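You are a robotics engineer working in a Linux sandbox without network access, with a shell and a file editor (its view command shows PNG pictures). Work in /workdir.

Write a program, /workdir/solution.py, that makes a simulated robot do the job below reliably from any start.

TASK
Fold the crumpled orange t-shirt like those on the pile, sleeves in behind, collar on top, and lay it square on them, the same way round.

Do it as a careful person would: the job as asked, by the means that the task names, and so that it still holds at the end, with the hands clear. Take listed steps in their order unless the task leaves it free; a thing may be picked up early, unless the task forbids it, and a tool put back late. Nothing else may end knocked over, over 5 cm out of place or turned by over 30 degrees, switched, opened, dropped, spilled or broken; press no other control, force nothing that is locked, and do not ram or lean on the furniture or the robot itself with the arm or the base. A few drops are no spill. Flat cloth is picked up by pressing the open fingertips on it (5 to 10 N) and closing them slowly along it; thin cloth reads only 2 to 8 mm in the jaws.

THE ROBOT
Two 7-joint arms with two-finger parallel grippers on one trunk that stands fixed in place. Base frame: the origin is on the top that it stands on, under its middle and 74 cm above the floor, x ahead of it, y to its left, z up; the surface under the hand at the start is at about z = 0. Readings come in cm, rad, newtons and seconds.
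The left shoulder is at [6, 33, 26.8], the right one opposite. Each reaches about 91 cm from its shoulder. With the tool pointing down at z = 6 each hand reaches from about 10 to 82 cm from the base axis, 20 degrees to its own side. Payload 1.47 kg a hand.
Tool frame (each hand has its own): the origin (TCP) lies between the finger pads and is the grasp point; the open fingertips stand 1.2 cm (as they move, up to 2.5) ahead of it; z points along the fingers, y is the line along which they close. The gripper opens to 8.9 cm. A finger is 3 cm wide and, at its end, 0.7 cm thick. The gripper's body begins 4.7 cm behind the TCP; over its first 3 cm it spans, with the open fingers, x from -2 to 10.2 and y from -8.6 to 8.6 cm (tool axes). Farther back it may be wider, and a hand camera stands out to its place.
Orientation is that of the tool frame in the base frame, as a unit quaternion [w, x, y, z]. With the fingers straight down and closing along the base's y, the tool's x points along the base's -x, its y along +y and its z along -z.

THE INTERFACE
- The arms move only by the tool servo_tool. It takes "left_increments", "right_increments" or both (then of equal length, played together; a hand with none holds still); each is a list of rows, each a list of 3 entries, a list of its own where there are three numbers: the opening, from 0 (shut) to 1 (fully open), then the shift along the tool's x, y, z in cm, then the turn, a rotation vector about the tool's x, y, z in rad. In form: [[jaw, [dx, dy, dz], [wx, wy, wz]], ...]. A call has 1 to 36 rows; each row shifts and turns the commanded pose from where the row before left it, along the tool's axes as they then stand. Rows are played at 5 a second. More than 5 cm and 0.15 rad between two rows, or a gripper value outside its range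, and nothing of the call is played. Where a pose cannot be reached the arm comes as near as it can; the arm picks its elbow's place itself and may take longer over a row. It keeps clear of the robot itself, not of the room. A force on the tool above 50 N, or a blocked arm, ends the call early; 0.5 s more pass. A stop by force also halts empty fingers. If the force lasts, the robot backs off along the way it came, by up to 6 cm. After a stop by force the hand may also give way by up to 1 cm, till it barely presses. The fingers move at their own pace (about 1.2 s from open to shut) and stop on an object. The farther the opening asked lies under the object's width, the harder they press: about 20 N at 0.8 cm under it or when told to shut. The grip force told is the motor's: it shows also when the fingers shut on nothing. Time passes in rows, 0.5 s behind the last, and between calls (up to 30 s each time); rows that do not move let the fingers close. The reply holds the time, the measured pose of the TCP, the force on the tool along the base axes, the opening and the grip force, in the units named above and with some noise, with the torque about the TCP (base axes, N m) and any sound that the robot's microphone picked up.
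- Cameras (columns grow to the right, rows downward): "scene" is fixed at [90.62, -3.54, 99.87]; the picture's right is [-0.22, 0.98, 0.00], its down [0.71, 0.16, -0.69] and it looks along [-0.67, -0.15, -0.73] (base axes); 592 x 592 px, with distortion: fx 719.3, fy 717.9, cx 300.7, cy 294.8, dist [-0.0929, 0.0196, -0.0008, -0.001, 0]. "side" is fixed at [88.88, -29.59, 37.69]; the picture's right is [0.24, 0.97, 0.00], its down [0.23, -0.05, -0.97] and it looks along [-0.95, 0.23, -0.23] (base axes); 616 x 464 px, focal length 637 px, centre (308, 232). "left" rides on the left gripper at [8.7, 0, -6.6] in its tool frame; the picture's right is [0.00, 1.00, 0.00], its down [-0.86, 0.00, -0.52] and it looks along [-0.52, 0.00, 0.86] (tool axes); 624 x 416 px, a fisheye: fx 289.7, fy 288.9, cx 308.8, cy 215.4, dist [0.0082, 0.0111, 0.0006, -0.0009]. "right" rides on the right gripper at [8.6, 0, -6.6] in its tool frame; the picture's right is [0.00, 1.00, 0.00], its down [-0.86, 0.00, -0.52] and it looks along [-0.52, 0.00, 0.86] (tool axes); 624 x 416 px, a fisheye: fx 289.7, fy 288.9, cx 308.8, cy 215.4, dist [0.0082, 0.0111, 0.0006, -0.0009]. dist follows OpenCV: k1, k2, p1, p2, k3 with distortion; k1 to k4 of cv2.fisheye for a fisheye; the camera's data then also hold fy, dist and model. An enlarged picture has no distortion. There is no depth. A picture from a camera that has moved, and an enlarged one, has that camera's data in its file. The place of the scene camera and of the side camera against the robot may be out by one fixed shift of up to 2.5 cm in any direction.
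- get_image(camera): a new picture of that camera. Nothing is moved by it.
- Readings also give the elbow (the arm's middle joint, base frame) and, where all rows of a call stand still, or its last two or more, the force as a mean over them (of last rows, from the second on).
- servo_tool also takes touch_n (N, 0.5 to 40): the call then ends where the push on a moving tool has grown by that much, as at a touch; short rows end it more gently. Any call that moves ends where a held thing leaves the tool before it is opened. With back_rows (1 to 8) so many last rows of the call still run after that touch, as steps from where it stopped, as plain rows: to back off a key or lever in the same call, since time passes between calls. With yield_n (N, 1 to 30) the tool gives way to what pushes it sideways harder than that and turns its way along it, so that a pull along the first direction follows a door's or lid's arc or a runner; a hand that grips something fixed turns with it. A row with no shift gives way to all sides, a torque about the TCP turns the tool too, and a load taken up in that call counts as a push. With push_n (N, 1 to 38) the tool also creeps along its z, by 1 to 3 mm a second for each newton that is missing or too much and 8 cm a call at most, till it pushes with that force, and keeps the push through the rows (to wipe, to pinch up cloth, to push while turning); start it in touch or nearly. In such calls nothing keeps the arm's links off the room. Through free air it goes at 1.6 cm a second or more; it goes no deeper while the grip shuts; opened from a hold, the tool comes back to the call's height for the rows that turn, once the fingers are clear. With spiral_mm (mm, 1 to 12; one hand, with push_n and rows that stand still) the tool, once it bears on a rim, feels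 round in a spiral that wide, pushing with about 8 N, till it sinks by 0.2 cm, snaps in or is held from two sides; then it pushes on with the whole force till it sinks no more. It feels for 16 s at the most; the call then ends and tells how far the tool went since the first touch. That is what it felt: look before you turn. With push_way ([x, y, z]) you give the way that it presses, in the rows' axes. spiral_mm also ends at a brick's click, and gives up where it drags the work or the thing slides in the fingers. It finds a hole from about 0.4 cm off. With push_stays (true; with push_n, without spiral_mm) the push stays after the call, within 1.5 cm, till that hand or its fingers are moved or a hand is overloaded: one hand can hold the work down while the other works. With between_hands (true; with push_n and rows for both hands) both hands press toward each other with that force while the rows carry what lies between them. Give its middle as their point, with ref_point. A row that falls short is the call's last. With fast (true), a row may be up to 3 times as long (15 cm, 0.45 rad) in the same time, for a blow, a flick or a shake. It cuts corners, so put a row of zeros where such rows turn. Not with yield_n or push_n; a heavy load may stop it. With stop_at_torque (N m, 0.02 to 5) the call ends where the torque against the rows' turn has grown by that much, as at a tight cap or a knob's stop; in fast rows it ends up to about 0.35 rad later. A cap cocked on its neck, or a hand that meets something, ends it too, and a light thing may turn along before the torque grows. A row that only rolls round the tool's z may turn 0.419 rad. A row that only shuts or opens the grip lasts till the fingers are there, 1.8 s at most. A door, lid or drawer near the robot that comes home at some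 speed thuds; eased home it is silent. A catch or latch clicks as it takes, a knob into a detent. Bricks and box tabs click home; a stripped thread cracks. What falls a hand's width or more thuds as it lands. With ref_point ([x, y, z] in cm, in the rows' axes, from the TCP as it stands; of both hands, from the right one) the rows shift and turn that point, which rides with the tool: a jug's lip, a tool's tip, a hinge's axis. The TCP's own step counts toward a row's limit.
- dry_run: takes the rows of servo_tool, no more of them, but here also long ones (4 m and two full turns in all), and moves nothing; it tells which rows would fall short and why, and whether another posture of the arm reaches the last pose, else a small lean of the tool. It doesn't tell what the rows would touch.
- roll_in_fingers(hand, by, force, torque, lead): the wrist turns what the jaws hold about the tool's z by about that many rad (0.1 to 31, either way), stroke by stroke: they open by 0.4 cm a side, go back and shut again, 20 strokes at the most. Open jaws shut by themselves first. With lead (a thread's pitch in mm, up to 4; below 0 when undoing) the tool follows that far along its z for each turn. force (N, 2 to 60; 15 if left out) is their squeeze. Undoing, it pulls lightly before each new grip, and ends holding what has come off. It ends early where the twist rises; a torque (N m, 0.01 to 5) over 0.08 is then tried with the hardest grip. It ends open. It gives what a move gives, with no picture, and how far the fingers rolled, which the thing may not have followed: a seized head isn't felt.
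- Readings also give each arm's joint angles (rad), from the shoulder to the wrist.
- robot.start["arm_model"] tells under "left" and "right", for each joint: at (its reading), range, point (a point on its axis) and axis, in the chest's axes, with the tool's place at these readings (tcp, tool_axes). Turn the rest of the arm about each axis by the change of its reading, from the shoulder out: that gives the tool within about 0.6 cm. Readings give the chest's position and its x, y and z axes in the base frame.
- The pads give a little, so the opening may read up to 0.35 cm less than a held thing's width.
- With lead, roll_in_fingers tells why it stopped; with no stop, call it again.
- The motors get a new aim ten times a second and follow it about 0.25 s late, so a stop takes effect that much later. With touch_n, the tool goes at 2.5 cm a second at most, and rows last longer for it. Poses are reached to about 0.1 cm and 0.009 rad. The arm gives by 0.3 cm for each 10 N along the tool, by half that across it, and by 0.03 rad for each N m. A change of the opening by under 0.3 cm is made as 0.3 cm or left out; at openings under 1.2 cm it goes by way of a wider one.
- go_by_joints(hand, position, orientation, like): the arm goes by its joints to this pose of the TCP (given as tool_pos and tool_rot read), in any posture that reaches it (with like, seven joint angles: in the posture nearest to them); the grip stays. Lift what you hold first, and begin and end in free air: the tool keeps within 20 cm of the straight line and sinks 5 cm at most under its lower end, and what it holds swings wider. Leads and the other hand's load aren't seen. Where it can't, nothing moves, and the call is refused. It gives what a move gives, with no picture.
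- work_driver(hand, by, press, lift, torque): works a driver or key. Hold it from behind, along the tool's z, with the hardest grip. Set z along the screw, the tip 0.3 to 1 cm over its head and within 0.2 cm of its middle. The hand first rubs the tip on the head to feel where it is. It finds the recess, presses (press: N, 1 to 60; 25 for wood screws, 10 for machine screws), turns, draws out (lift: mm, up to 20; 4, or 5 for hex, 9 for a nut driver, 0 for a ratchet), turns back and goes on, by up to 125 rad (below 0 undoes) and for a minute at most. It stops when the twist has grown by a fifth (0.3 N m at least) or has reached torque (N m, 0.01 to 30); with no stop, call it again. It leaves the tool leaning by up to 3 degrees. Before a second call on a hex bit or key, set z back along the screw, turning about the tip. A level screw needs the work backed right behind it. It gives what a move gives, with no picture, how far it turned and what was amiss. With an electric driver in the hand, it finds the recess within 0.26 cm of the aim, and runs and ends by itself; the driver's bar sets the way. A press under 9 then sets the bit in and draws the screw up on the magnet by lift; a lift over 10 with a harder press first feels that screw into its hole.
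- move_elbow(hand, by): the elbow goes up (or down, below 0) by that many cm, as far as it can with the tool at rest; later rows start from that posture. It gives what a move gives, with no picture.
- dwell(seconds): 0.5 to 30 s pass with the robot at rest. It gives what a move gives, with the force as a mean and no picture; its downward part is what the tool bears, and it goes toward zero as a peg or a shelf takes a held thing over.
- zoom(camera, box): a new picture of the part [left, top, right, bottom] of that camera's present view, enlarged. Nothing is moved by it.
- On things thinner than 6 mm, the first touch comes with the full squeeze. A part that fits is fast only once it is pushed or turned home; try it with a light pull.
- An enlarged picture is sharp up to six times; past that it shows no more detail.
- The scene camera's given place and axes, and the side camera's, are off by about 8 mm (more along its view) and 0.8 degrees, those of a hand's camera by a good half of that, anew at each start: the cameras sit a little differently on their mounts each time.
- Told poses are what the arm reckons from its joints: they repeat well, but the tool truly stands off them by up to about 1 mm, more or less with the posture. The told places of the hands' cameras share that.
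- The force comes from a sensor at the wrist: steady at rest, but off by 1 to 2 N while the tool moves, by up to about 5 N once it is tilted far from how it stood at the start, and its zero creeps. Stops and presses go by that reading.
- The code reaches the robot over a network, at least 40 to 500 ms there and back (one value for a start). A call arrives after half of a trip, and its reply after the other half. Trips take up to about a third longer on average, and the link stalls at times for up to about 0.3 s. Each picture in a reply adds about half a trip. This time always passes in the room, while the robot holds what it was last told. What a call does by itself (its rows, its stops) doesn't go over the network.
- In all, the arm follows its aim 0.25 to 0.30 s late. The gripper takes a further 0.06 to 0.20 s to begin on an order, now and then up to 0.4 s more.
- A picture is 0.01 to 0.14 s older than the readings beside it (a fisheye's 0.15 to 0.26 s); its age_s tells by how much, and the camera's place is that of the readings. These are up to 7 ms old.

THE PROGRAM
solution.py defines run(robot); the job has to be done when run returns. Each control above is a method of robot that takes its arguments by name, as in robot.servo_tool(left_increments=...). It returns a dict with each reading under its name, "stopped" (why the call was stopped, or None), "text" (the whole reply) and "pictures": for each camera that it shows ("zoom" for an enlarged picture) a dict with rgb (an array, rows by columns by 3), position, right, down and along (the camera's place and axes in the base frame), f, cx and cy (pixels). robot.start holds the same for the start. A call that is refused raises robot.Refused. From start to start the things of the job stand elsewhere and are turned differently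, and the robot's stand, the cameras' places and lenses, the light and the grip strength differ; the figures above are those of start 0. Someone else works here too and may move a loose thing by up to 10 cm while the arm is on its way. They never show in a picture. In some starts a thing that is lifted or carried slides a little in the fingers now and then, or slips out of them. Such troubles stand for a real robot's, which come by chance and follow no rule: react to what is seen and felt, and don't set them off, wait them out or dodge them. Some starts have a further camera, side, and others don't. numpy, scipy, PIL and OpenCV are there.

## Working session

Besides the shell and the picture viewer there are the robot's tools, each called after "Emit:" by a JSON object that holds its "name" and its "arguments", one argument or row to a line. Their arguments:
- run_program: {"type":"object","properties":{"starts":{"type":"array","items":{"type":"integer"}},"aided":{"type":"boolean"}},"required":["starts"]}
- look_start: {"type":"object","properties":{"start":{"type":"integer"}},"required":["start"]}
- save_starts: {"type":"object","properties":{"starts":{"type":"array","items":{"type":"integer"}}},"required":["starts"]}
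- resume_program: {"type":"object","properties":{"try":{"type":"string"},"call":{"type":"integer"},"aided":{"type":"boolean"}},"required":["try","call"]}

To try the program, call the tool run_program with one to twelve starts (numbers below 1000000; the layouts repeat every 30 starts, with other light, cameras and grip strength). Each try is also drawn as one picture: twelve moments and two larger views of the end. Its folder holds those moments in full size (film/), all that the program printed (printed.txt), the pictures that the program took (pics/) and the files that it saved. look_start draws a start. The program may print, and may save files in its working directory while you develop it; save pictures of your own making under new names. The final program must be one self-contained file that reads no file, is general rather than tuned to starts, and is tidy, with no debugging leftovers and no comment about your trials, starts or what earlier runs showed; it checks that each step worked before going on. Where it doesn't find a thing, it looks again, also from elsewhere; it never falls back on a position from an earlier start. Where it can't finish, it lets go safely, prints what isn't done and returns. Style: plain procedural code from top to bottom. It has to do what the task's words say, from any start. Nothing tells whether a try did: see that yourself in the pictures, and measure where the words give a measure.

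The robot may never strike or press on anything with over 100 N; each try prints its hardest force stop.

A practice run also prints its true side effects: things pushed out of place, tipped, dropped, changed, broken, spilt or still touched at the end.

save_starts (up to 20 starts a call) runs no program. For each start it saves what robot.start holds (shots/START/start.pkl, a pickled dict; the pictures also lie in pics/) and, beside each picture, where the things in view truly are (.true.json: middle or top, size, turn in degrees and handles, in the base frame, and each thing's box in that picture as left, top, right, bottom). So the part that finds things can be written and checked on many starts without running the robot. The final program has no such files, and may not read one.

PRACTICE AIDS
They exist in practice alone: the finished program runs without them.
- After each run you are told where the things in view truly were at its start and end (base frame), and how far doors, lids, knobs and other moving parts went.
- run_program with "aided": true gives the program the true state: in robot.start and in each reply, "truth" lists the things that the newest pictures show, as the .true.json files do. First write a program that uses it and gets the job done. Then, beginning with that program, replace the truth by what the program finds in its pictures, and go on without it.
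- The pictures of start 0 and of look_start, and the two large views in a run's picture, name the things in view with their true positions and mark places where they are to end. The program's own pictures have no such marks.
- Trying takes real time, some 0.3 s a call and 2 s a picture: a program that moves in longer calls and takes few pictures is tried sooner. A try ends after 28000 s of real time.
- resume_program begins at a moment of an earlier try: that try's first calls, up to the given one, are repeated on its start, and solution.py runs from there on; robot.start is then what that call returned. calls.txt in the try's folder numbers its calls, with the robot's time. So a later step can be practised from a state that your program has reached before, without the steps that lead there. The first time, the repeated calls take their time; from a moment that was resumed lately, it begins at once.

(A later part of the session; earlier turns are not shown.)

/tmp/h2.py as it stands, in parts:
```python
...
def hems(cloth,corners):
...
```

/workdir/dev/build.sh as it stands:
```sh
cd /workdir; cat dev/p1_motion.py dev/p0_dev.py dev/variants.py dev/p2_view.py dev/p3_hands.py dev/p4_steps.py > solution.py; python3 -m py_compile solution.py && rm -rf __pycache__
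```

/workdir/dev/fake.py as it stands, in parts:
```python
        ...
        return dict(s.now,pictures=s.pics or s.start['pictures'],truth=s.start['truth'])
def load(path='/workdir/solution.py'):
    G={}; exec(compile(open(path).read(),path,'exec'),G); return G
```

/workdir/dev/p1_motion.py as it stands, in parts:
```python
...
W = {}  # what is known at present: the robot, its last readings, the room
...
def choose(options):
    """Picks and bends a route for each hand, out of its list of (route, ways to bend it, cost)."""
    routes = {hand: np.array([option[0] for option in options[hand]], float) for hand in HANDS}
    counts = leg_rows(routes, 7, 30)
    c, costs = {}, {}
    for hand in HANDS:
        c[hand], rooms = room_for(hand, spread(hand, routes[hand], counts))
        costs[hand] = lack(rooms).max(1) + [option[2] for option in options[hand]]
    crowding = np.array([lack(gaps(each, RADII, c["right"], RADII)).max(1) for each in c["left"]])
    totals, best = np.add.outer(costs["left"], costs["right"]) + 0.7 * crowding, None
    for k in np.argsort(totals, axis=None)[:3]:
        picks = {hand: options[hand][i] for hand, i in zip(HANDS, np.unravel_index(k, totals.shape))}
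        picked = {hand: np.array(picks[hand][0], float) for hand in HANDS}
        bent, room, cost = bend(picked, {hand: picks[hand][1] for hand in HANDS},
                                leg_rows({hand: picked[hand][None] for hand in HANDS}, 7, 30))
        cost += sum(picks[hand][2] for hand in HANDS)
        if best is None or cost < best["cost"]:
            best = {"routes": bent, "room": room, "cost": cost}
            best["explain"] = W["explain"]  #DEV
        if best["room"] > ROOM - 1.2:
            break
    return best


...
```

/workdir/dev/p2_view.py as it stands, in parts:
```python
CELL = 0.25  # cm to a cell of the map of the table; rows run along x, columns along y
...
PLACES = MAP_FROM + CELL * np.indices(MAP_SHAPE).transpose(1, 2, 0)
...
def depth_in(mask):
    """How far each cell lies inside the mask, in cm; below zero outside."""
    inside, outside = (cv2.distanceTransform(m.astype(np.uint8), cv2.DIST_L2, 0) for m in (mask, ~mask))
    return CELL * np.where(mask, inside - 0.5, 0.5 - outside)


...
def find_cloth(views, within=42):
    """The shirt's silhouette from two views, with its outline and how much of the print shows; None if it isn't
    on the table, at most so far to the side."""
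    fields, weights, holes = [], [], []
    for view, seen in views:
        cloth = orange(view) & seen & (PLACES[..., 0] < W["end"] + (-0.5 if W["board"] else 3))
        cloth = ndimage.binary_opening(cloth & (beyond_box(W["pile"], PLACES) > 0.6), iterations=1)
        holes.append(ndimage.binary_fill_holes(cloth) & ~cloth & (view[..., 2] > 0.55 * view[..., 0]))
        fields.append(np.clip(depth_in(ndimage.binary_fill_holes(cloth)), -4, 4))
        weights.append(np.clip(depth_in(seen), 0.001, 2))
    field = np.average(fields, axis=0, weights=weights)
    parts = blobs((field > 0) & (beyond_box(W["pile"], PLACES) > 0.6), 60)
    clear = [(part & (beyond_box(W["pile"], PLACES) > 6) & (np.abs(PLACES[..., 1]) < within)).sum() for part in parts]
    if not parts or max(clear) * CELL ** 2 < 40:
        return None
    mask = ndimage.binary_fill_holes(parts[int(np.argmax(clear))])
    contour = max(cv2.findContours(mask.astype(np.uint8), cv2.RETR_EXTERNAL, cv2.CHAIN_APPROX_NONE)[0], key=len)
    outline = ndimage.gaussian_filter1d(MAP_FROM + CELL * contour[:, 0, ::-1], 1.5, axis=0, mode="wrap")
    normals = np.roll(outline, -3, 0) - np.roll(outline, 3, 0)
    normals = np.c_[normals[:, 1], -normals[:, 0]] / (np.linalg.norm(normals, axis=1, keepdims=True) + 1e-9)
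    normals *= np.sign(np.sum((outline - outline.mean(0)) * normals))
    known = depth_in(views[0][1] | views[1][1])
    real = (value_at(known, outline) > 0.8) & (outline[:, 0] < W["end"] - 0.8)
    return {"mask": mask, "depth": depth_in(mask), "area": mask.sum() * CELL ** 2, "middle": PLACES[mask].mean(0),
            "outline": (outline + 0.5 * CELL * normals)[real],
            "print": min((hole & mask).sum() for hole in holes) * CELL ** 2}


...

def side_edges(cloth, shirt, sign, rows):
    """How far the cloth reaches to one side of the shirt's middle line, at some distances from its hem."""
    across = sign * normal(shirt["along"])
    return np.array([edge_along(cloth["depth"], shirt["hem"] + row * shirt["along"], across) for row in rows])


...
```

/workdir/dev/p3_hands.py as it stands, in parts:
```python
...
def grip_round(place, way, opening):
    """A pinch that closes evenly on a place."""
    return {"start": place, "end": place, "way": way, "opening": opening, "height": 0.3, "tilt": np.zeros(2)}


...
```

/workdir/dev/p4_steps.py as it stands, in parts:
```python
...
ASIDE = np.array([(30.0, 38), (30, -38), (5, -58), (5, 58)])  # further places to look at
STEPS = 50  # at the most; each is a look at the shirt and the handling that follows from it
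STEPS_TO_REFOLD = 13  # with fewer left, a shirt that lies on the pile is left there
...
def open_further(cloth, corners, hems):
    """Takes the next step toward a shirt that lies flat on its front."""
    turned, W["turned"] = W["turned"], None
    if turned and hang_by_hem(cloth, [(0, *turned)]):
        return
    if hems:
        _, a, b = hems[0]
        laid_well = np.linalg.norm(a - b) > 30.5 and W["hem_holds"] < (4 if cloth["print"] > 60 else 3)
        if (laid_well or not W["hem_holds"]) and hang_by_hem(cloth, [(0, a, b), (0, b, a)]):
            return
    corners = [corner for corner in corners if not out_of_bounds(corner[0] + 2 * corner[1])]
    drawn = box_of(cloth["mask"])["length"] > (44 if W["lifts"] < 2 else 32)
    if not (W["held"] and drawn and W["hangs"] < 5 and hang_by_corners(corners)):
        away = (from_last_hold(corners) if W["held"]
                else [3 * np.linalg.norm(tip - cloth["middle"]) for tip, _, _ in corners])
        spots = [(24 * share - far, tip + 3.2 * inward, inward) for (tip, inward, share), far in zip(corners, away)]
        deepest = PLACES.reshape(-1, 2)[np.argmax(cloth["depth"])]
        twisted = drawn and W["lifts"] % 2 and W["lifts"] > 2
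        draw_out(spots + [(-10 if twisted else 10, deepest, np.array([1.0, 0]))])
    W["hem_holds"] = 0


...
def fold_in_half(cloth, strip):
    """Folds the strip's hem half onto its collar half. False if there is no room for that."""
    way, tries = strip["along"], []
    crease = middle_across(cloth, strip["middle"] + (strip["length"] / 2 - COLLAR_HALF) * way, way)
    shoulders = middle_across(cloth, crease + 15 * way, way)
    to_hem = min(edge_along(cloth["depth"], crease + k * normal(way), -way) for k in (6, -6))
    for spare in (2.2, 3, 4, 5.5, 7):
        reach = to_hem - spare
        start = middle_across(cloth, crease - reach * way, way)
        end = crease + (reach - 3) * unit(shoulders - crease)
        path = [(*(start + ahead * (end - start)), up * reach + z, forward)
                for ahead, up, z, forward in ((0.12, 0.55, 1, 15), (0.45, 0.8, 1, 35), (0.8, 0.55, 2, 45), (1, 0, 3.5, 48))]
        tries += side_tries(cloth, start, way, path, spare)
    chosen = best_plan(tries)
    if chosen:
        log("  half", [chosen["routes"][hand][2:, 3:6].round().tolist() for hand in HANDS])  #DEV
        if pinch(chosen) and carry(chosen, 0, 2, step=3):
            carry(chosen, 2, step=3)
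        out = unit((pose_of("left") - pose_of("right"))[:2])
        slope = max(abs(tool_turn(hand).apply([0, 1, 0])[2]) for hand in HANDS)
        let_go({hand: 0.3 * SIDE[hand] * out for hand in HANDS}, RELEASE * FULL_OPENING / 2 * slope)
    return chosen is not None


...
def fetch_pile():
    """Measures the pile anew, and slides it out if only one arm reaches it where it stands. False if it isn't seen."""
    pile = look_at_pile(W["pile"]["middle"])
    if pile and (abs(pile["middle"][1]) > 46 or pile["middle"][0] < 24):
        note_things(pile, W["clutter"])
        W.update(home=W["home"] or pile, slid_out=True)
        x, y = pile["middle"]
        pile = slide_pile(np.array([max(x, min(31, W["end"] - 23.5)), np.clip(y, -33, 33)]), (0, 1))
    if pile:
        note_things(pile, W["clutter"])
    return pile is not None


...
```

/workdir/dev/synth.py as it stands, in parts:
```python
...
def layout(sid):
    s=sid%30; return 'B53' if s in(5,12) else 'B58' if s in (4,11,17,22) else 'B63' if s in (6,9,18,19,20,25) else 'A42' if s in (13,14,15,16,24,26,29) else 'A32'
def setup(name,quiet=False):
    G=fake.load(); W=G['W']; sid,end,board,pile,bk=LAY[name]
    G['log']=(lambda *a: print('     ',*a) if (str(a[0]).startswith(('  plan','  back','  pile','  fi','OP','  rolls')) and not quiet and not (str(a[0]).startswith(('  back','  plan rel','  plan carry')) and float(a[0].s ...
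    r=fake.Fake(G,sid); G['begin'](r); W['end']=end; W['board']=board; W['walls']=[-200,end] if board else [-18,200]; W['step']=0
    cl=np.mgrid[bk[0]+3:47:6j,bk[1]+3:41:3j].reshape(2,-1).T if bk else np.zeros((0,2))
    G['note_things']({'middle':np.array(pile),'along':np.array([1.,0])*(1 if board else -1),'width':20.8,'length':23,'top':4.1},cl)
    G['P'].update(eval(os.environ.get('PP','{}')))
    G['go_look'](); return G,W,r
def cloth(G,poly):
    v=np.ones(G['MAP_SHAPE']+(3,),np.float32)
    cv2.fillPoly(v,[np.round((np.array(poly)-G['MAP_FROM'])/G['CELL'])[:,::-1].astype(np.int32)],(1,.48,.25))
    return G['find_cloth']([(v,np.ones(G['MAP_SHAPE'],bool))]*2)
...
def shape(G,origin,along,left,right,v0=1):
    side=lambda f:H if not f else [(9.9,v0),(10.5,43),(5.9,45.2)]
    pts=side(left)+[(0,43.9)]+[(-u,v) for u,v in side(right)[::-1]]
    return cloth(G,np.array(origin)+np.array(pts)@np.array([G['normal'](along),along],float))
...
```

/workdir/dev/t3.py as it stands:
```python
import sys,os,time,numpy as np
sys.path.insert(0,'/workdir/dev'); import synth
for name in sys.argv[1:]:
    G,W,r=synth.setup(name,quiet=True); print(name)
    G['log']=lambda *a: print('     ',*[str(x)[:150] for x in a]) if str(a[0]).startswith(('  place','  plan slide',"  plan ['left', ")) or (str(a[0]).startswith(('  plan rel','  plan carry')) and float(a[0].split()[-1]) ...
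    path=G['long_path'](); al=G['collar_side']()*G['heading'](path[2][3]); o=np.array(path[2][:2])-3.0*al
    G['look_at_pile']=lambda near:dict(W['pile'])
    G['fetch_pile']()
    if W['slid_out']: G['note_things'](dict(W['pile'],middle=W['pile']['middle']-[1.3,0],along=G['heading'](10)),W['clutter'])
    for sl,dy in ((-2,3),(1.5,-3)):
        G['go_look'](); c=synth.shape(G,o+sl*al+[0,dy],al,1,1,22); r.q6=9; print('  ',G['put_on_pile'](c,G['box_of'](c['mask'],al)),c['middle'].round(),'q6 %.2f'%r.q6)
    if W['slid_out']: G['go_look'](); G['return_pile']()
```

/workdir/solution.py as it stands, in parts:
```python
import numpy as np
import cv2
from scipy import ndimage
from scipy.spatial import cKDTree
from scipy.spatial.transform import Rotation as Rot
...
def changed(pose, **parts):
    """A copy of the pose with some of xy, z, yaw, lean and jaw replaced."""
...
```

View /workdir/dev/a.png

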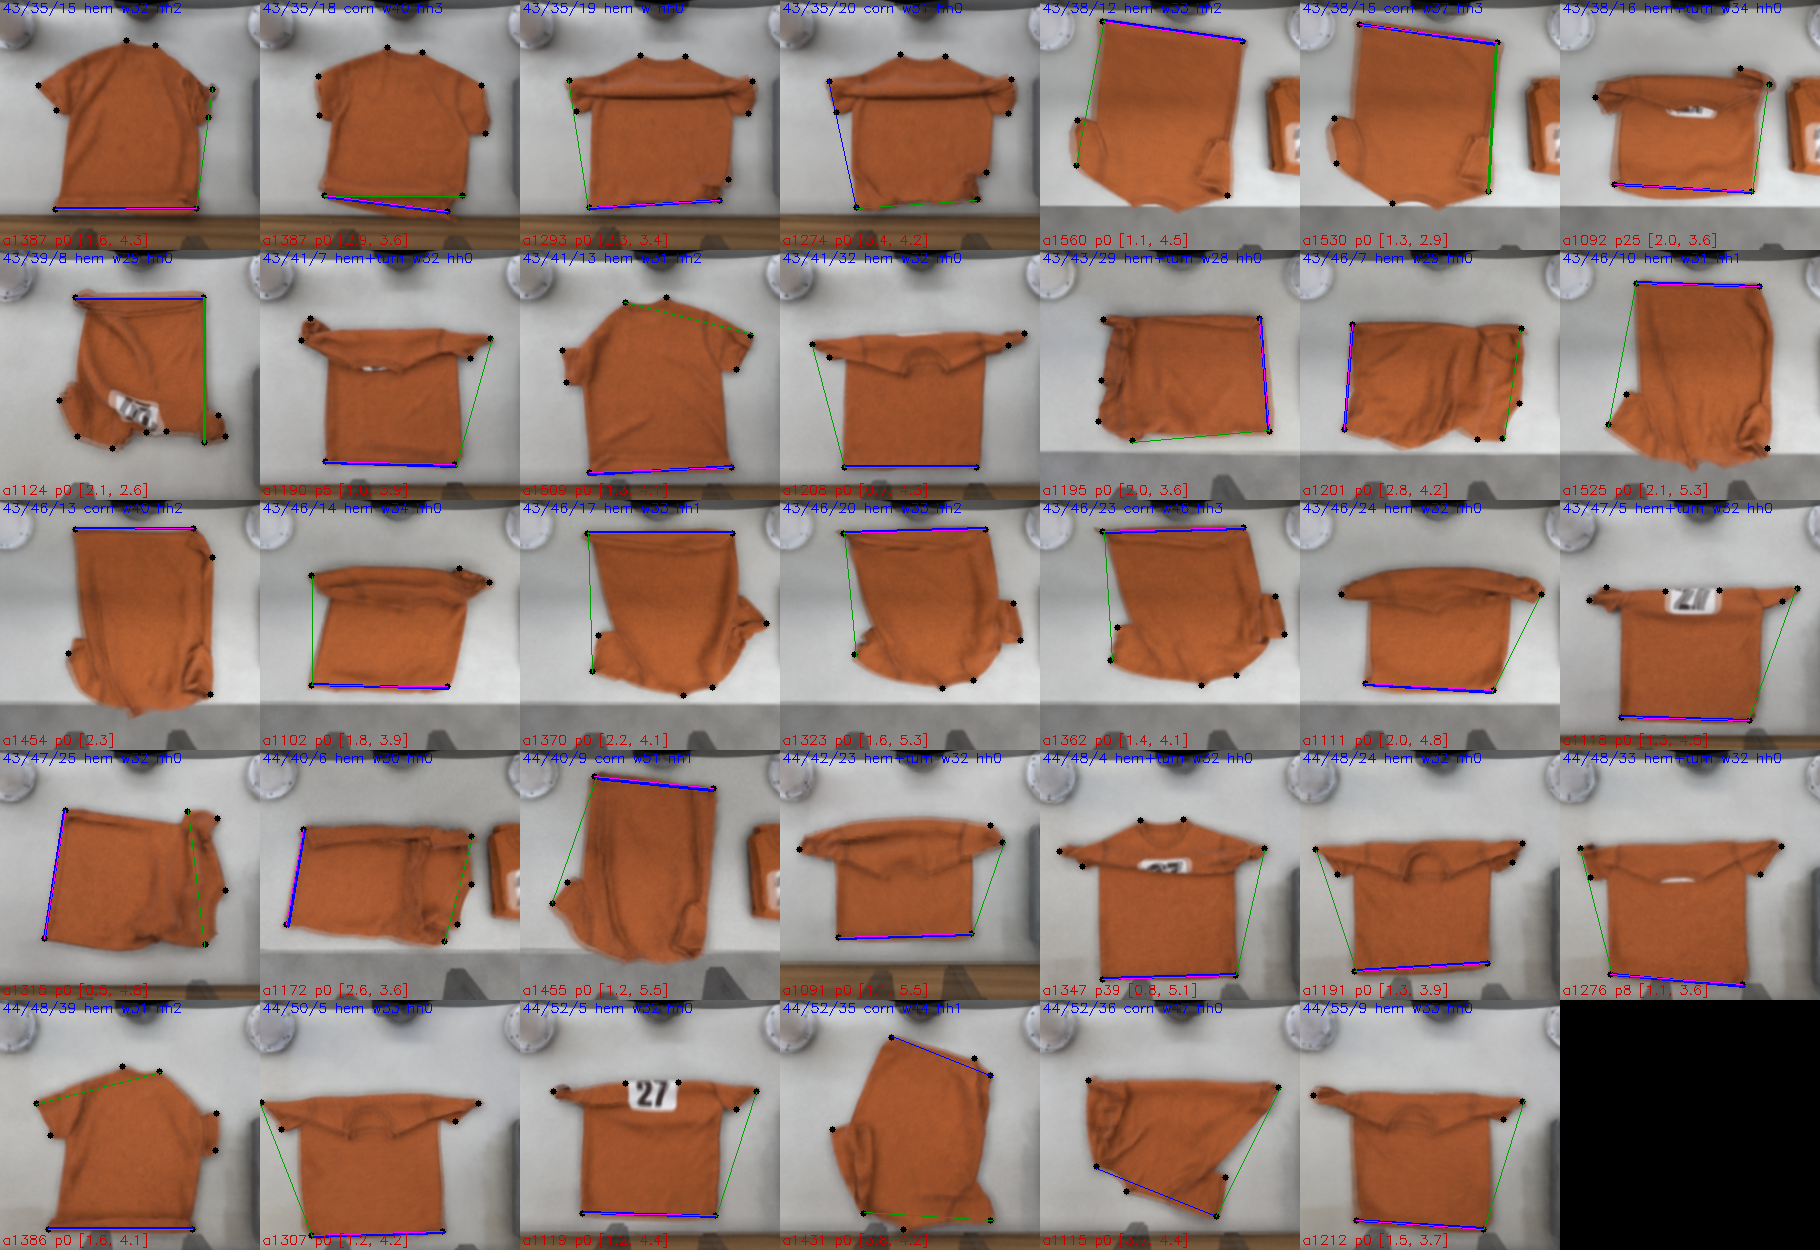

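```bash
cd /workdir; python3 - <<'E'
p=open('dev/p2_view.py').read()
def rep(a,b,n=1):
    global p
    assert p.count(a)==n,(a,p.count(a))
    p=p.replace(a,b)
rep('''    return {"mask": mask, "depth": depth_in(mask), "area": mask.sum() * CELL ** 2, "middle": PLACES[mask].mean(0),
            "outline": (outline + 0.5 * CELL * normals)[real],
            "print": min((hole & mask).sum() for hole in holes) * CELL ** 2}
''','''    white = min((hole & mask for hole in holes), key=np.sum)
    return {"mask": mask, "depth": depth_in(mask), "area": mask.sum() * CELL ** 2, "middle": PLACES[mask].mean(0),
            "outline": (outline + 0.5 * CELL * normals)[real], "print": white.sum() * CELL ** 2, "white": PLACES[white]}
''')
rep('''def side_edges(cloth, shirt, sign, rows):''','''def hem_by_print(cloth, corners):
    """The two corners that lie as far from the print as those of the hem do, where it shows whole; else None."""
    if cloth["print"] < 90 or cloth["area"] < 1000:
        return None
    far = [tip for tip, _, _ in corners if np.linalg.norm(tip - cloth["white"].mean(0)) > 28.5]
    return far if len(far) == 2 and 18 < np.linalg.norm(far[0] - far[1]) < 36 else None


def side_edges(cloth, shirt, sign, rows):''')
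open('dev/p2_view.py','w').write(p)
p=open('dev/p4_steps.py').read()
rep('''    if hems:
        _, a, b = hems[0]
''','''    hem = hem_by_print(cloth, corners) or (hems and hems[0][1:])
    if hem:
        a, b = hem
''')
rep('min(31, W["end"] - 23.5)','min(35, W["end"] - 22.7)')
open('dev/p4_steps.py','w').write(p)
E
sh dev/build.sh; (python3 dev/t3.py B53 B58 > /tmp/t3b.txt 2>&1 &) ; python3 dev/t3.py B63 B63b > /tmp/t3c.txt 2>&1; sleep 5; cut -c1-220 /tmp/t3b.txt /tmp/t3c.txt
```

```text
B63
        plan slide 2.6 it1 bend 1.5  [ -1. -59.   0. 180. -11.   0.   1.]
        plan slide 5.0 it0 bend 0.0  [ 35. -72.   0. 270.  -0. -12.   1.]
        plan ['left', 'right'] room 2.6 cost 2.7 it3 bend 18.3  tilts [11, 20]
        place [[[90.0, 0.0, 12.0], [90.0, 12.0, 12.0], [90.0, -6.0, 18.0], [100.0, -52.0, 39.0]], [[90.0, -0.0, -21.0], [90.0, 12.0, -21.0], [90.0, -3.0, -15.0], [1
   True [26. -1.] q6 0.33
        plan ['left', 'right'] room 2.6 cost 2.5 it3 bend 17.2  tilts [11, 20]
        place [[[90.0, 0.0, 12.0], [90.0, 12.0, 12.0], [90.0, -13.0, 26.0], [100.0, -52.0, 37.0]], [[90.0, -0.0, -21.0], [90.0, 12.0, -21.0], [90.0, 9.0, -0.0], [10
   True [22. -7.] q6 0.29
        plan slide 3.1 it0 bend 0.0  [ 34. -18.   0. 270.   0.  12.   1.]
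        plan slide 2.6 it1 bend 0.4  [ 49. -59.   0. 180.  10.  -0.   1.]
B63b
        plan slide 0.9 it4 bend 2.3 Rself 0.9@1 [ -1. -54.   0. 180. -13.   0.   1.]
        plan slide 4.3 it0 bend 0.0  [ 35. -67.   0.  90.  -0. -12.   1.]
        plan ['left', 'right'] room 2.6 cost 2.6 it3 bend 18.9  tilts [13, 18]
        place [[[90.0, 0.0, 14.0], [90.0, 12.0, 14.0], [90.0, -9.0, 4.0], [100.0, -44.0, 40.0]], [[90.0, -0.0, -19.0], [90.0, 12.0, -19.0], [90.0, -10.0, -28.0], [1
   True [26.  3.] q6 0.29
        plan ['left', 'right'] room 2.3 cost 7.3 it8 bend 59.1  tilts [42, 18]
        plan ['left', 'right'] room -2.7 cost 16.1 it5 bend 26.6 = -2.7@3 tilts [9, 3]
        plan ['left', 'right'] room 0.7 cost 11.9 it3 bend 33.2 Ljoints 1.2@2 Rjoints 0.7@2 = 0.9@2 tilts [13, 15]
        place [[[90.0, 0.0, 43.0], [90.0, 12.0, 43.0], [90.0, 8.0, 32.0], [100.0, -35.0, 36.0]], [[270.0, 0.0, 18.0], [270.0, 12.0, 18.0], [270.0, -27.0, -1.0], [28
   True [22. -3.] q6 0.46
        plan slide 3.3 it0 bend 0.0  [ 34. -18.   0. 270.   0.  12.   1.]
        plan slide 2.6 it1 bend 0.4  [ 49. -56.   0. 180.  10.  -0.   1.]
```

```bash
cd /workdir; python3 dev/t3.py A32 > /tmp/t3c.txt 2>&1; cut -c1-220 /tmp/t3b.txt /tmp/t3c.txt; grep -h "  place \[" runs/044_start{42,48,50,52,55,40,51,53}/log.txt | cut -c1-260
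```

```text
A32
        plan ['left', 'right'] room 2.5 cost 1.6 it3 bend 4.7  tilts [9, 1]
        place [[[266.0, 1.0, 10.0], [266.0, -11.0, 11.0], [266.0, 11.0, 14.0], [270.0, 52.0, 15.0]], [[86.0, -0.0, -1.0], [86.0, -12.0, -0.0], [86.0, 9.0, -16.0], [
   True [39. -1.] q6 0.22
        plan ['left', 'right'] room 1.6 cost 3.0 it1 bend 0.8 Ljoints 1.8@3 Lwalls 1.6@8 = 2.0@2 tilts [8, 1]
        place [[[266.0, 1.0, 8.0], [266.0, -11.0, 9.0], [266.0, 11.0, 14.0], [270.0, 52.0, 15.0]], [[86.0, 0.0, 1.0], [86.0, -12.0, 2.0], [86.0, 9.0, -16.0], [90.0,
   True [42. -7.] q6 0.17
[782.8 5554]   place [[[93.0, -1.0, 10.0], [93.0, 11.0, 10.0], [93.0, -12.0, 35.0], [101.0, -33.0, 52.0]], [[93.0, 1.0, -26.0], [93.0, 13.0, -25.0], [93.0, -8.0, -0.0], [101.0, -31.0, -49.0]]]
[270.9 2178]   place [[[108.0, -3.0, 10.0], [108.0, 8.0, 13.0], [88.0, -9.0, 26.0], [98.0, -38.0, 35.0]], [[68.0, -5.0, -13.0], [68.0, 6.0, -17.0], [88.0, -9.0, -9.0], [98.0, -38.0, -35.0]]]
[279.7 1988]   place [[[90.0, 0.0, 10.0], [90.0, 12.0, 10.0], [90.0, -14.0, 29.0], [100.0, -44.0, 39.0]], [[90.0, -0.0, -26.0], [90.0, 12.0, -26.0], [90.0, 5.0, -3.0], [100.0, -33.0, -35.0]]]
[763.8 5602]   place [[[90.0, 0.0, 20.0], [90.0, 12.0, 20.0], [90.0, -13.0, 23.0], [99.0, -27.0, 40.0]], [[90.0, -0.0, -15.0], [90.0, 12.0, -15.0], [90.0, 7.0, -5.0], [99.0, -39.0, -55.0]]]
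[350.0 2564]   place [[[90.0, 0.0, 9.0], [90.0, 12.0, 9.0], [90.0, -8.0, 21.0], [92.0, -38.0, 36.0]], [[90.0, -0.0, -23.0], [90.0, 12.0, -23.0], [90.0, -1.0, -13.0], [92.0, -32.0, -40.0]]]
[436.0 3415]   place [[[110.0, -3.0, 7.0], [110.0, 9.0, 12.0], [90.0, -14.0, 27.0], [99.0, -29.0, 41.0]], [[70.0, -7.0, -20.0], [70.0, 4.0, -24.0], [90.0, 10.0, -3.0], [99.0, -30.0, -49.0]]]
[329.0 3131]   place [[[259.0, 1.0, 4.0], [259.0, -11.0, 6.0], [259.0, 12.0, 13.0], [270.0, 52.0, 15.0]], [[79.0, -1.0, -3.0], [79.0, -12.0, -1.0], [79.0, 7.0, -17.0], [90.0, 37.0, -30.0]]]
[228.9 2257]   place [[[266.0, 1.0, 11.0], [266.0, -11.0, 12.0], [266.0, 11.0, 14.0], [270.0, 52.0, 15.0]], [[86.0, -0.0, -3.0], [86.0, -12.0, -2.0], [86.0, 9.0, -16.0], [90.0, 32.0, -30.0]]]
[254.2 2424]   place [[[262.0, 1.0, 7.0], [262.0, -11.0, 8.0], [262.0, 11.0, 13.0], [272.0, 51.0, 17.0]], [[82.0, 0.0, 0.0], [82.0, -12.0, 2.0], [82.0, 8.0, -16.0], [92.0, 33.0, -28.0]]]
```

```bash
cd /workdir; sleep 20; cut -c1-260 /tmp/t3b.txt; pgrep -af t3.py
```

```text
B53
        plan slide 2.3 it5 bend 2.9  [-11. -59.   0.   0. -11.   0.   1.]
        plan slide 4.7 it0 bend 0.0  [ 31. -72.   0.  90.  -0. -12.   1.]
        plan ['left', 'right'] room 2.4 cost 3.8 it8 bend 25.9  tilts [10, 21]
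        plan ['left', 'right'] room -6.4 cost 21.2 it1 bend 2.5 Rself 2.1@12 = -6.4@12 tilts [3, 3]
        place [[[90.0, 0.0, 10.0], [90.0, 12.0, 10.0], [90.0, -7.0, 12.0], [100.0, -36.0, 44.0]], [[90.0, -0.0, -22.0], [90.0, 12.0, -22.0], [90.0, -11.0, -20.0], [
   True [21. -0.] q6 0.30
        plan ['left', 'right'] room 0.4 cost 7.5 it8 bend 22.7 = 0.4@12 tilts [8, 22]
        plan ['left', 'right'] room 0.6 cost 9.8 it8 bend 28.6 Lwalls 2.1@0 Rjoints 2.1@2 = 0.6@12 tilts [7, 18]
        plan ['left', 'right'] room 0.6 cost 12.5 it3 bend 35.9 Ljoints 0.8@5 Lself 1.3@5 Rjoints 1.6@2 = 0.6@2 tilts [14, 13]
        place [[[90.0, 0.0, 8.0], [90.0, 12.0, 8.0], [90.0, -7.0, 28.0], [100.0, -43.0, 32.0]], [[90.0, -0.0, -23.0], [90.0, 12.0, -23.0], [90.0, -0.0, -2.0], [100.
   True [17. -6.] q6 0.30
        plan slide 2.7 it0 bend 0.0  [ 30. -18.   0. 270.   0.  12.   1.]
        plan slide 2.3 it5 bend 10.9  [ 45. -59.   0.   0.  -1.   0.   1.]
B58
        plan slide 2.3 it7 bend 12.4  [ -6. -54.   0.   0.  -8.   0.   1.]
        plan slide 5.0 it0 bend 0.0  [ 35. -67.   0.  90.  -0. -12.   1.]
        plan ['left', 'right'] room 2.5 cost 3.0 it3 bend 20.5  tilts [13, 18]
        place [[[90.0, 0.0, 14.0], [90.0, 12.0, 14.0], [90.0, -11.0, 3.0], [100.0, -47.0, 40.0]], [[90.0, -0.0, -19.0], [90.0, 12.0, -19.0], [90.0, -9.0, -28.0], [1
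   True [23.  3.] q6 0.27
        plan ['left', 'right'] room -2.8 cost 13.4 it3 bend 17.0 = -2.8@4 tilts [4, 9]
        plan ['left', 'right'] room -2.7 cost 16.0 it5 bend 25.2 = -2.7@3 tilts [7, 4]
        plan ['left', 'right'] room 0.7 cost 11.9 it6 bend 33.4 Ljoints 1.4@2 Rjoints 0.7@2 = 1.0@2 tilts [12, 16]
        place [[[130.0, -8.0, 10.0], [130.0, 1.0, 17.0], [89.0, -27.0, 18.0], [100.0, -34.0, 34.0]], [[230.0, -10.0, -12.0], [230.0, -1.0, -20.0], [269.0, 19.0, -8.
   True [20. -3.] q6 0.03
        plan slide 3.3 it0 bend 0.0  [ 34. -18.   0. 270.   0.  12.   1.]
        plan slide 2.4 it4 bend 6.9  [ 49. -56.   0.   0.   2.  -0.   1.]
```

```bash
cd /workdir; cat > dev/t4.py <<'E'
import sys,os,time,numpy as np
sys.path.insert(0,'/workdir/dev'); import synth
N=int(sys.argv[1]); X=float(sys.argv[2]); Y=float(sys.argv[3])
for name in sys.argv[4:]:
    G,W,r=synth.setup(name,quiet=True); G['log']=lambda *a:None; G['COMBOS']=N
    path=G['long_path'](); al=G['collar_side']()*G['heading'](path[2][3]); o=np.array(path[2][:2])-3.0*al
    G['note_things'](dict(W['pile'],middle=np.array([min(X,W['end']-22.7)-1.3,Y]),along=G['heading'](10)),W['clutter'])
    bp=G['best_plan']; res=[]
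    def rec(t):
        b=bp(t); res.append(b); return None
    G['best_plan']=rec
    for sl,dy in ((-2,3),(0,0),(1.5,-3),(0,-3)):
        t0=time.time(); c=synth.shape(G,o+sl*al+[0,dy],al,1,1,22); G['put_on_pile'](c,G['box_of'](c['mask'],al)); b=res[-1]
        print(name,N,X,Y,c['middle'].round(),'%.0fs'%(time.time()-t0),b and ('room %.1f cost %.1f'%(b['room'],b['cost']),[b['routes'][h][[2,-1],3:6].round().astype(int).tolist() for h in G['HANDS']]),flush=True)
E
sed -i 's/np.argsort(totals, axis=None)\[:3\]/np.argsort(totals, axis=None)[:COMBOS]/; s/^ROOM = 3.0 .*/&\nCOMBOS = 3/' dev/p1_motion.py; sh dev/build.sh
(timeout 200 python3 dev/t4.py 8 35 -33 B53 B58 B63 > /tmp/t4a.txt 2>&1 &) ; timeout 200 python3 dev/t4.py 3 35 -33 B53 B58 B63 > /tmp/t4b.txt 2>&1; sleep 15; cat /tmp/t4a.txt /tmp/t4b.txt
```

```text
B53 8 35.0 -33.0 [21. -0.] 33s ('room 0.9 cost 6.4', [[[90, 0, 10], [100, -42, 36]], [[90, 0, -21], [100, -37, -49]]])
B53 8 35.0 -33.0 [19. -3.] 44s ('room 0.4 cost 7.9', [[[90, 0, 9], [100, -45, 35]], [[90, 0, -22], [100, -40, -36]]])
B53 3 35.0 -33.0 [21. -0.] 15s ('room 0.9 cost 6.4', [[[90, 0, 10], [100, -42, 36]], [[90, 0, -21], [100, -37, -49]]])
B53 3 35.0 -33.0 [19. -3.] 17s ('room 0.6 cost 9.3', [[[110, -3, 7], [100, -37, 44]], [[70, -6, -17], [100, -32, -41]]])
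B53 3 35.0 -33.0 [17. -6.] 18s ('room 0.6 cost 7.4', [[[90, 0, 9], [100, -48, 43]], [[90, 0, -23], [100, -27, -55]]])
B53 3 35.0 -33.0 [19. -6.] 19s ('room 0.5 cost 7.4', [[[90, 0, 9], [100, -44, 34]], [[90, 0, -21], [100, -36, -35]]])
B58 3 35.0 -33.0 [23.  3.] 1s ('room 2.5 cost 3.1', [[[90, 0, 13], [100, -50, 39]], [[90, 0, -19], [100, -38, -40]]])
B58 3 35.0 -33.0 [21.  0.] 1s ('room 2.6 cost 2.8', [[[90, 0, 19], [100, -48, 38]], [[90, 0, -13], [100, -33, -39]]])
B58 3 35.0 -33.0 [20. -3.] 1s ('room 2.4 cost 3.3', [[[90, 0, 15], [100, -47, 38]], [[90, 0, -17], [100, -34, -38]]])
B58 3 35.0 -33.0 [21. -3.] 1s ('room 2.8 cost 2.5', [[[90, 0, 11], [100, -53, 42]], [[90, 0, -21], [100, -39, -36]]])
B63 3 35.0 -33.0 [26. -1.] 1s ('room 2.6 cost 2.7', [[[90, 0, 12], [100, -52, 39]], [[90, 0, -21], [100, -38, -40]]])
B63 3 35.0 -33.0 [24. -4.] 1s ('room 2.8 cost 2.4', [[[90, 0, 12], [100, -51, 38]], [[90, 0, -20], [100, -39, -39]]])
B63 3 35.0 -33.0 [22. -7.] 1s ('room 2.5 cost 2.6', [[[90, 0, 11], [100, -54, 40]], [[90, 0, -21], [100, -40, -36]]])
B63 3 35.0 -33.0 [24. -7.] 1s ('room 2.3 cost 3.2', [[[90, 0, 12], [100, -46, 36]], [[90, 0, -21], [100, -40, -36]]])
```

```bash
cd /workdir; pkill -f t4.py; cp dev/p1_044.py dev/p1_motion.py
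python3 - <<'E'
def edit(f,pairs):
    p=open(f).read()
    for a,b in pairs:
        assert p.count(a)==1,(a,p.count(a)); p=p.replace(a,b)
    open(f,'w').write(p)
import glob
for f in ('dev/p1_motion.py','dev/p2_view.py','dev/p3_hands.py','dev/p4_steps.py'):
    for i,l in enumerate(open(f),1):
        if len(l.rstrip())>120 and '#DEV' not in l: print(f,i,len(l),l.rstrip())
E
grep -n "#DEV" dev/p[1-4]_{motion,view,hands,steps}.py 2>/dev/null | cut -c1-110
```

```text
dev/p2_view.py 189 123     """Straight edges between two square corners with straight sides, as (misfit, a, b); the likeliest hem comes first."""
dev/p3_hands.py 202 123             firsts = [changed((3 * here + goal) / 4, z=max(here[2], 18)), changed(here, xy=(36, 20 * side), z=24, lean=0),
dev/p4_steps.py 165 126                 grips = {"left": grip_round(a + 2.6 * a_inward, way, 4.5), "right": grip_round(b + 2.6 * b_inward, way, 4.5)}
dev/p4_steps.py 235 128     plans = [dict(plan_on(level_stations(sideways_path(sign, -90 * sign * side), width - 1.2)), sign=sign) for sign in (1, -1)]
dev/p4_steps.py 377 122         stations = {hand: [[*((x, y) + half * out), z, 0, *(outward * out + forward * way)] for x, y, z, forward in path]
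dev/p4_steps.py 394 125                 for ahead, up, z, forward in ((0.12, 0.55, 1, 15), (0.45, 0.8, 1, 35), (0.8, 0.55, 2, 45), (1, 0, 3.5, 48))]
dev/p1_motion.py:198:            W["explain"] = "it%d bend %.1f " % (attempt, amounts @ amounts) + " ".join("%
dev/p1_motion.py:226:            best["explain"] = W["explain"]  #DEV
dev/p1_motion.py:257:        note_reply(paths)  #DEV
dev/p2_view.py:18:    W["truth"] = reply.get("truth")  #DEV
dev/p2_view.py:203:    log("  hems", [(round(m, 1), a.round().tolist(), b.round().tolist()) for m, a, b in sor
dev/p2_view.py:254:    log("  flat? area %d length %.1f neck %.2f %s sleeves %s shoulders %s body %s" % (cloth
dev/p2_view.py:276:    log("  margins", reaches.round(1), np.round(misfits, 1), [round(float(m[k]), 1) for m i
dev/p3_hands.py:91:    log("  plan %s room %.1f cost %.1f" % (list(grips), chosen["room"], chosen["cost"] + co
dev/p3_hands.py:113:    log("  plan on %.1f" % chosen["room"], chosen["explain"])  #DEV
dev/p3_hands.py:171:    log("  plan carry %.1f" % anew["room"], anew["explain"])  #DEV
dev/p3_hands.py:191:    log("  plan release %.1f" % chosen["room"], chosen["explain"])  #DEV
dev/p3_hands.py:208:        log("  back %.1f" % chosen["room"], chosen["explain"])  #DEV
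dev/p3_hands.py:238:    log("  pile look %.1f" % chosen["room"], chosen["explain"], chosen["routes"][hand][1].
dev/p3_hands.py:253:    log("pile", pile and {k: np.round(v, 2).tolist() for k, v in pile.items() if k not in 
dev/p3_hands.py:254:    pictures and keep("pile", show(top_view(pictures[0], pile["top"] if pile else 4)[0], n
dev/p4_steps.py:36:    log("end", W["end"], W["board"])  #DEV
dev/p4_steps.py:54:        log("PILE MOVED?")  #DEV
dev/p4_steps.py:60:    dev_look(views, cloth)  #DEV
dev/p4_steps.py:82:    log("OP draw_out")  #DEV
dev/p4_steps.py:126:    log("stretched", pose_of("left")[1] - pose_of("right")[1], truth_now())  #DEV
dev/p4_steps.py:155:    log("OP corners")  #DEV
dev/p4_steps.py:217:        keep("face", show(view * seen[..., None])[100:350, 175:465])  #DEV
dev/p4_steps.py:220:    log("face", areas, truth_now())  #DEV
dev/p4_steps.py:238:        log("OP turn about")  #DEV
dev/p4_steps.py:254:    log("OP hem", len(pairs))  #DEV
dev/p4_steps.py:354:    log("  first fold", ends.round(1), edges.round(1).tolist(), side_edges(cloth, shirt, -
dev/p4_steps.py:398:        log("  half", [chosen["routes"][hand][2:, 3:6].round().tolist() for hand in HANDS]
dev/p4_steps.py:438:    log("  free %.1f of %.1f" % (free, packet["length"]), "turn", turn)  #DEV
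dev/p4_steps.py:448:    log("  place", [chosen["routes"][hand][[2, 3, 6, -1], 3:6].round().tolist() for hand i
dev/p4_steps.py:481:    log("  plan slide %.1f" % chosen["room"], chosen["explain"], chosen["routes"][hand][2]
dev/p4_steps.py:538:    seen and log("  square? growth %.1f %.1f fill %.2f out %.1f" % (seen["length"] - pile[
dev/p4_steps.py:551:    log("  neat? edges", edges.round(1), "mark", mark.round(1), "rise %.1f turn %.0f" % (s
dev/p4_steps.py:574:    log("  packet? out %.1f" % sticks_out(cloth["mask"], box))  #DEV
dev/p4_steps.py:622:        if W["stage"] == P.get("stop"): return  #DEV
dev/p4_steps.py:636:        if dev_setup(robot): return dev_resume()  #DEV
dev/p4_steps.py:637:        robot = Counting(robot)  #DEV
```

```bash
cd /workdir; python3 - <<'E'
def edit(f,pairs):
    p=open(f).read()
    for a,b in pairs:
        assert p.count(a)==1,(a,p.count(a)); p=p.replace(a,b)
    open(f,'w').write(p)
edit('dev/p2_view.py',[('as (misfit, a, b); the likeliest hem comes first."""','as (misfit, a, b), the likeliest hem first."""')])
edit('dev/p3_hands.py',[('''            firsts = [changed((3 * here + goal) / 4, z=max(here[2], 18)), changed(here, xy=(36, 20 * side), z=24, lean=0),
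                      changed(here, xy=(30, 52 * side), z=26, lean=0)]''',
'''            firsts = [changed((3 * here + goal) / 4, z=max(here[2], 18)),
                      changed(here, xy=(36, 20 * side), z=24, lean=0), changed(here, xy=(30, 52 * side), z=26, lean=0)]''')])
edit('dev/p4_steps.py',[
('''                grips = {"left": grip_round(a + 2.6 * a_inward, way, 4.5), "right": grip_round(b + 2.6 * b_inward, way, 4.5)}''',
'''                grips = {"left": grip_round(a + 2.6 * a_inward, way, 4.5),
                         "right": grip_round(b + 2.6 * b_inward, way, 4.5)}'''),
('''width - 1.2)), sign=sign) for sign in (1, -1)]''','''width - 1.2)), sign=sign)
             for sign in (1, -1)]'''),
('''*(outward * out + forward * way)] for x, y, z, forward in path]
                    for hand, out in outs.items()}''','''*(outward * out + forward * way)]
                           for x, y, z, forward in path] for hand, out in outs.items()}'''),
('''    way, tries = strip["along"], []
    crease =''','''    way, tries = strip["along"], []
    arc = (0.12, 0.55, 1, 15), (0.45, 0.8, 1, 35), (0.8, 0.55, 2, 45), (1, 0, 3.5, 48)
    crease ='''),
('''        path = [(*(start + ahead * (end - start)), up * reach + z, forward)
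                for ahead, up, z, forward in ((0.12, 0.55, 1, 15), (0.45, 0.8, 1, 35), (0.8, 0.55, 2, 45), (1, 0, 3.5, 48))]''',
'''        path = [(*(start + ahead * (end - start)), up * reach + z, forward) for ahead, up, z, forward in arc]'''),
('STEPS = 50','STEPS = 40'),
])
E
cat > dev/final.py <<'E'
import re
DOC='''"""Folds a crumpled t-shirt like those on the pile, and lays it square on them.

The hands' cameras give a map of the table before each step, and the shirt's outline on it decides the step:
- the shirt is lifted by its corners until its hem shows, then hung by the hem and laid out on its front;
- both sides are folded in with their sleeves, and the hem half is folded onto the collar half;
- the packet is lifted by its crease and laid on the pile, front up and the same way round. A pile that only
  one arm reaches is slid out for that, and slid back afterwards.
A fold or a placing that is not neat is opened and done again. Routes are checked against a model of the arms.
"""
'''
HEADS={'p2_view':'Seeing: the map of the table, the shirt and the pile','p3_hands':'Handling: grips, carrying, letting go and looking','p4_steps':'The job, step by step'}
out=DOC
for n in ('p1_motion','p2_view','p3_hands','p4_steps'):
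    t=''.join(l for l in open('/workdir/dev/%s.py'%n) if '#DEV' not in l).strip('\n')+'\n'
    out+=('\n\n# ---- %s ----\n\n'%HEADS[n] if n in HEADS else '')+t
out=out.replace('import numpy as np\nimport cv2\n','import cv2\nimport numpy as np\n').replace('as Rot\n\n','as Rot\n\n# ---- Moving: poses, the arms\' model and routes that leave room ----\n\n',1)
open('/workdir/solution.py','w').write(out)
E
sh dev/build.sh; (timeout 250 python3 dev/whole.py b B58 > /tmp/w1.txt 2>&1 &); timeout 250 python3 dev/whole.py b A32 > /tmp/w2.txt 2>&1; sleep 10; tail -n 12 /tmp/w1.txt /tmp/w2.txt | cut -c1-200
```

```text
==> /tmp/w1.txt <==
  look 9 one side t 256 miss 0.0 [  9.3 -54.6]
  look 10 both sides t 270 miss 0.0 [  9.3 -54.6]
        half [[[0.0, -7.0, 0.0], [0.0, -7.0, 14.0], [0.0, -10.0, 15.0], [0.0, -27.0, 10.0], [0.0, -30.0, 1.0], [0.0, -18.0, 0.0]], [[360.0, -7.0, 0.0], [360.0, -7.0, -14.0], [360.0, -11.0, -15.0], [36
  look 11 halved t 286 miss 0.0 [  9.3 -54.6]
        packet? out 0.2
        place [[[90.0, 0.0, 12.0], [90.0, 12.0, 12.0], [90.0, -10.0, 12.0], [90.0, -41.0, 35.0]], [[90.0, -0.0, -20.0], [90.0, 12.0, -20.0], [90.0, -10.0, -21.0], [90.0, -36.0, -43.0]]]
  look 12 on pile t 343 miss 0.0 [ 35. -33.]
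        square? growth 0.0 0.0 fill 0.90 out 0.5
        neat? edges [0. 0.] mark [2. 0.] rise 3.0 turn 0
        square? growth 0.0 0.0 fill 0.90 out 0.5
The shirt lies folded on the pile.
  cpu 23 [  9.3 -54.6]

==> /tmp/w2.txt <==
  look 8 open t 163 miss 0.0 [30.7 32.1]
  look 9 one side t 180 miss 0.0 [30.7 32.1]
  look 10 both sides t 195 miss 0.0 [30.7 32.1]
        half [[[-4.0, 12.0, -1.0], [-4.0, 13.0, 14.0], [-4.0, 15.0, 12.0], [-4.0, 36.0, 13.0], [-4.0, 48.0, 6.0], [-4.0, 49.0, 3.0]], [[356.0, 26.0, -2.0], [356.0, 25.0, -16.0], [356.0, 21.0, -12.0], 
  look 11 halved t 212 miss 0.0 [30.7 32.1]
        packet? out 0.4
        place [[[265.0, 1.0, 10.0], [265.0, -11.0, 11.0], [265.0, 12.0, 15.0], [270.0, 52.0, 15.0]], [[85.0, -0.0, -0.0], [85.0, -12.0, 1.0], [85.0, 9.0, -15.0], [90.0, 37.0, -30.0]]]
  look 12 on pile t 233 miss 0.0 [30.7 32.1]
        square? growth 0.0 0.0 fill 0.90 out 0.5
        neat? edges [0. 0.] mark [2. 0.] rise 3.0 turn 0
The shirt lies folded on the pile.
  cpu 60 [30.7 32.1]
```

```bash
cd /workdir; export OMP_NUM_THREADS=1 OPENBLAS_NUM_THREADS=1; python3 dev/hems2.py 044; python3 - <<'E'
import sys,pickle,numpy as np,time
sys.path.insert(0,'/workdir/dev'); import synth
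for e in pickle.load(open('/tmp/hems.pkl','rb')):
    c=e['cloth']
    if c['print']<60: continue
    G,W,r=synth.setup(synth.layout(int(e['name'].split('/')[1])),quiet=True); G['log']=lambda *a: print('     ',*[str(x)[:120] for x in a]) if str(a[0]).startswith(('OP',)) else None
    k=G['find_corners'](c); h=G['hem_by_print'](c,k); print(e['name'],h and np.round(h).tolist(),h and [len(G['hem_grips'](c,*p)) for p in (h,h[::-1])])
    if h:
        G['print_shows']=lambda:False; t=time.time(); G['open_further'](c,k,G['find_hems'](c,k)); print('   holds',W['hem_holds'],'turned',W['turned'] is not None,'%.0fs'%(time.time()-t))
E
```

```text
35
044/48/23 None None
044/52/8 [[53.0, -17.0], [54.0, 16.0]] [3, 3]
      OP hem 2
      OP turn about
   holds 1 turned True 8s
044/52/26 [[14.0, 19.0], [39.0, 26.0]] [3, 3]
      OP hem 2
   holds 0 turned False 2s
044/52/29 [[16.0, 20.0], [37.0, 24.0]] [0, 0]
      OP hem 2
      OP draw_out
   holds 0 turned False 1s
044/55/8 None None
044/57/7 [[20.0, 17.0], [42.0, 20.0]] [3, 3]
      OP hem 2
   holds 0 turned False 1s
```

```bash
cd /workdir; for f in p1_motion p2_view p3_hands p4_steps; do cp dev/$f.py dev/${f%%_*}_045.py; done; python3 dev/final.py; python3 dev/names.py solution.py | grep -v shadows; python3 -m py_compile solution.py; rm -rf __pycache__; awk 'length>120' solution.py | wc -l; wc -l solution.py; grep -nE "log\(|keep\(|truth|DEV|P\.get|open\(" solution.py; head -22 solution.py; tail -32 solution.py; cp solution.py dev/final_045.py; cat dev/whole.py | head -40
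```

```text
unused: ['run']
W keys: ['arm', 'board', 'clutter', 'end', 'hangs', 'held', 'hem_holds', 'home', 'jaw', 'lifts', 'missed', 'now', 'pile', 'rim_seen', 'robot', 'shirt', 'slid_out', 'slipped', 'span', 'stage', 'things', 'turned', 'walls']
0
1457 solution.py
384:    profile = np.log(np.median(bare, axis=1))
"""Folds a crumpled t-shirt like those on the pile, and lays it square on them.

The hands' cameras give a map of the table before each step, and the shirt's outline on it decides the step:
- the shirt is lifted by its corners until its hem shows, then hung by the hem and laid out on its front;
- both sides are folded in with their sleeves, and the hem half is folded onto the collar half;
- the packet is lifted by its crease and laid on the pile, front up and the same way round. A pile that only
  one arm reaches is slid out for that, and slid back afterwards.
A fold or a placing that is not neat is opened and done again. Routes are checked against a model of the arms.
"""
import cv2
import numpy as np
from scipy import ndimage
from scipy.spatial import cKDTree
from scipy.spatial.transform import Rotation as Rot

# ---- Moving: poses, the arms' model and routes that leave room ----

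# A pose is [x, y, z, yaw, lean x, lean y, jaw] in cm and degrees; x, y and z are those of the shut
# fingertips. With no lean the fingers point straight down; the lean is the way that the wrist tips
# over. Yaw is not wrapped.
HANDS = ("left", "right")
SIDE = {"left": 1, "right": -1}
    else:
        open_further(cloth, corners, hems)


def fold_and_stack():
    """Works on the shirt step by step. Gives what is not done, or None."""
    for steps_left in range(STEPS, 0, -1):
        cloth = look_for_shirt()
        if cloth:
            next_step(cloth)
        elif W["stage"] != "on pile":
            return "the shirt is nowhere to be seen"
        elif check_pile(steps_left):
            return None
        elif steps_left <= STEPS_TO_REFOLD and W["stage"] == "on pile":
            return "the shirt lies on the pile, but not neatly"
    return "the shirt is not folded and on the pile"


def run(robot):
    try:
        begin(robot)
        undone = fold_and_stack() if survey() else "the pile of folded shirts was not found"
        if W["slid_out"]:
            return_pile()
    except robot.Refused as refusal:
        undone = "the robot refused a call (%s)" % refusal
        let_go(dict.fromkeys(HANDS, (0, 0)))
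    go_look()
    if W["home"] and np.linalg.norm(W["pile"]["middle"] - W["home"]["middle"]) > 4.5:
        print("Not done: the pile is not back in its place.")
    print("Not done: %s." % undone if undone else "The shirt lies folded on the pile.")
"""The whole program on the stand-in, with scripted cloth shapes."""
import sys,os,time,numpy as np
sys.path.insert(0,'/workdir/dev'); import synth
for name in sys.argv[2:] or synth.LAY:
    G,W,r=synth.setup(name,quiet=True); print(name); mode=sys.argv[1]
    lines=[]
    G['log']=lambda *a: print('     ',*a) if str(a[0]).startswith(('OP','  square','  neat','  packet','  half','  place')) else None
    path=G['long_path'](); al=G['collar_side']()*G['heading'](path[2][3]); o=np.array(path[2][:2])-3.0*al
    blob=synth.cloth(G,[(25,-12),(22,0),(27,10),(38,12),(42,2),(36,-10)])
    long=synth.cloth(G,[(30,-30),(26,-10),(28,16),(36,14),(41,-2),(38,-25)])
    seq=[blob,long,synth.shape(G,o,al,0,0),synth.shape(G,o,al,1,0),synth.shape(G,o,al,1,1),synth.shape(G,o,al,1,1,21.2),None]
    if 'b' in mode: seq+=[long,synth.shape(G,o,al,0,0),synth.shape(G,o,al,1,0),synth.shape(G,o,al,1,1),synth.shape(G,o,al,1,1,21.2),None]
    st={'k':-1}
    def lfs():
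        st['k']+=1; G['go_look'](); print('  look',st['k'],W['stage'],'t %.0f'%W['now']['time'],'miss %.1f'%getattr(r,'worst',0),W['pile']['middle'].round(1)); r.worst=0; return seq[st['k']]
    G['look_for_shirt']=lfs; G['top_view']=lambda *a:None; G['find_cloth']=lambda *a: seq[st['k']]; G['print_shows']=lambda:False
    def lap(near):
        G['look_down_on'](near)
        p=dict(W['pile'],fill=0.9,juts=0.5); on=seq[st['k']] is None
        p['top']=4.1+3*on; p['mark']=p['middle']+(-4.1+(2 if on else 0)+(9 if on and 'b' in mode and st['k']==6 else 0))*p['along']
        p['rough']={k:p[k] for k in('middle','along','width','length')}; p['mask']=G['beyond_box'](p,G['PLACES'])<0
        return p
    G['look_at_pile']=lap
    G['begin']=lambda r:None; G['survey']=lambda:True; G['dev_setup']=lambda r:False
    t=time.time(); G['run'](r); print('  cpu %.0f'%(time.time()-t), W['pile']['middle'].round(1))
```

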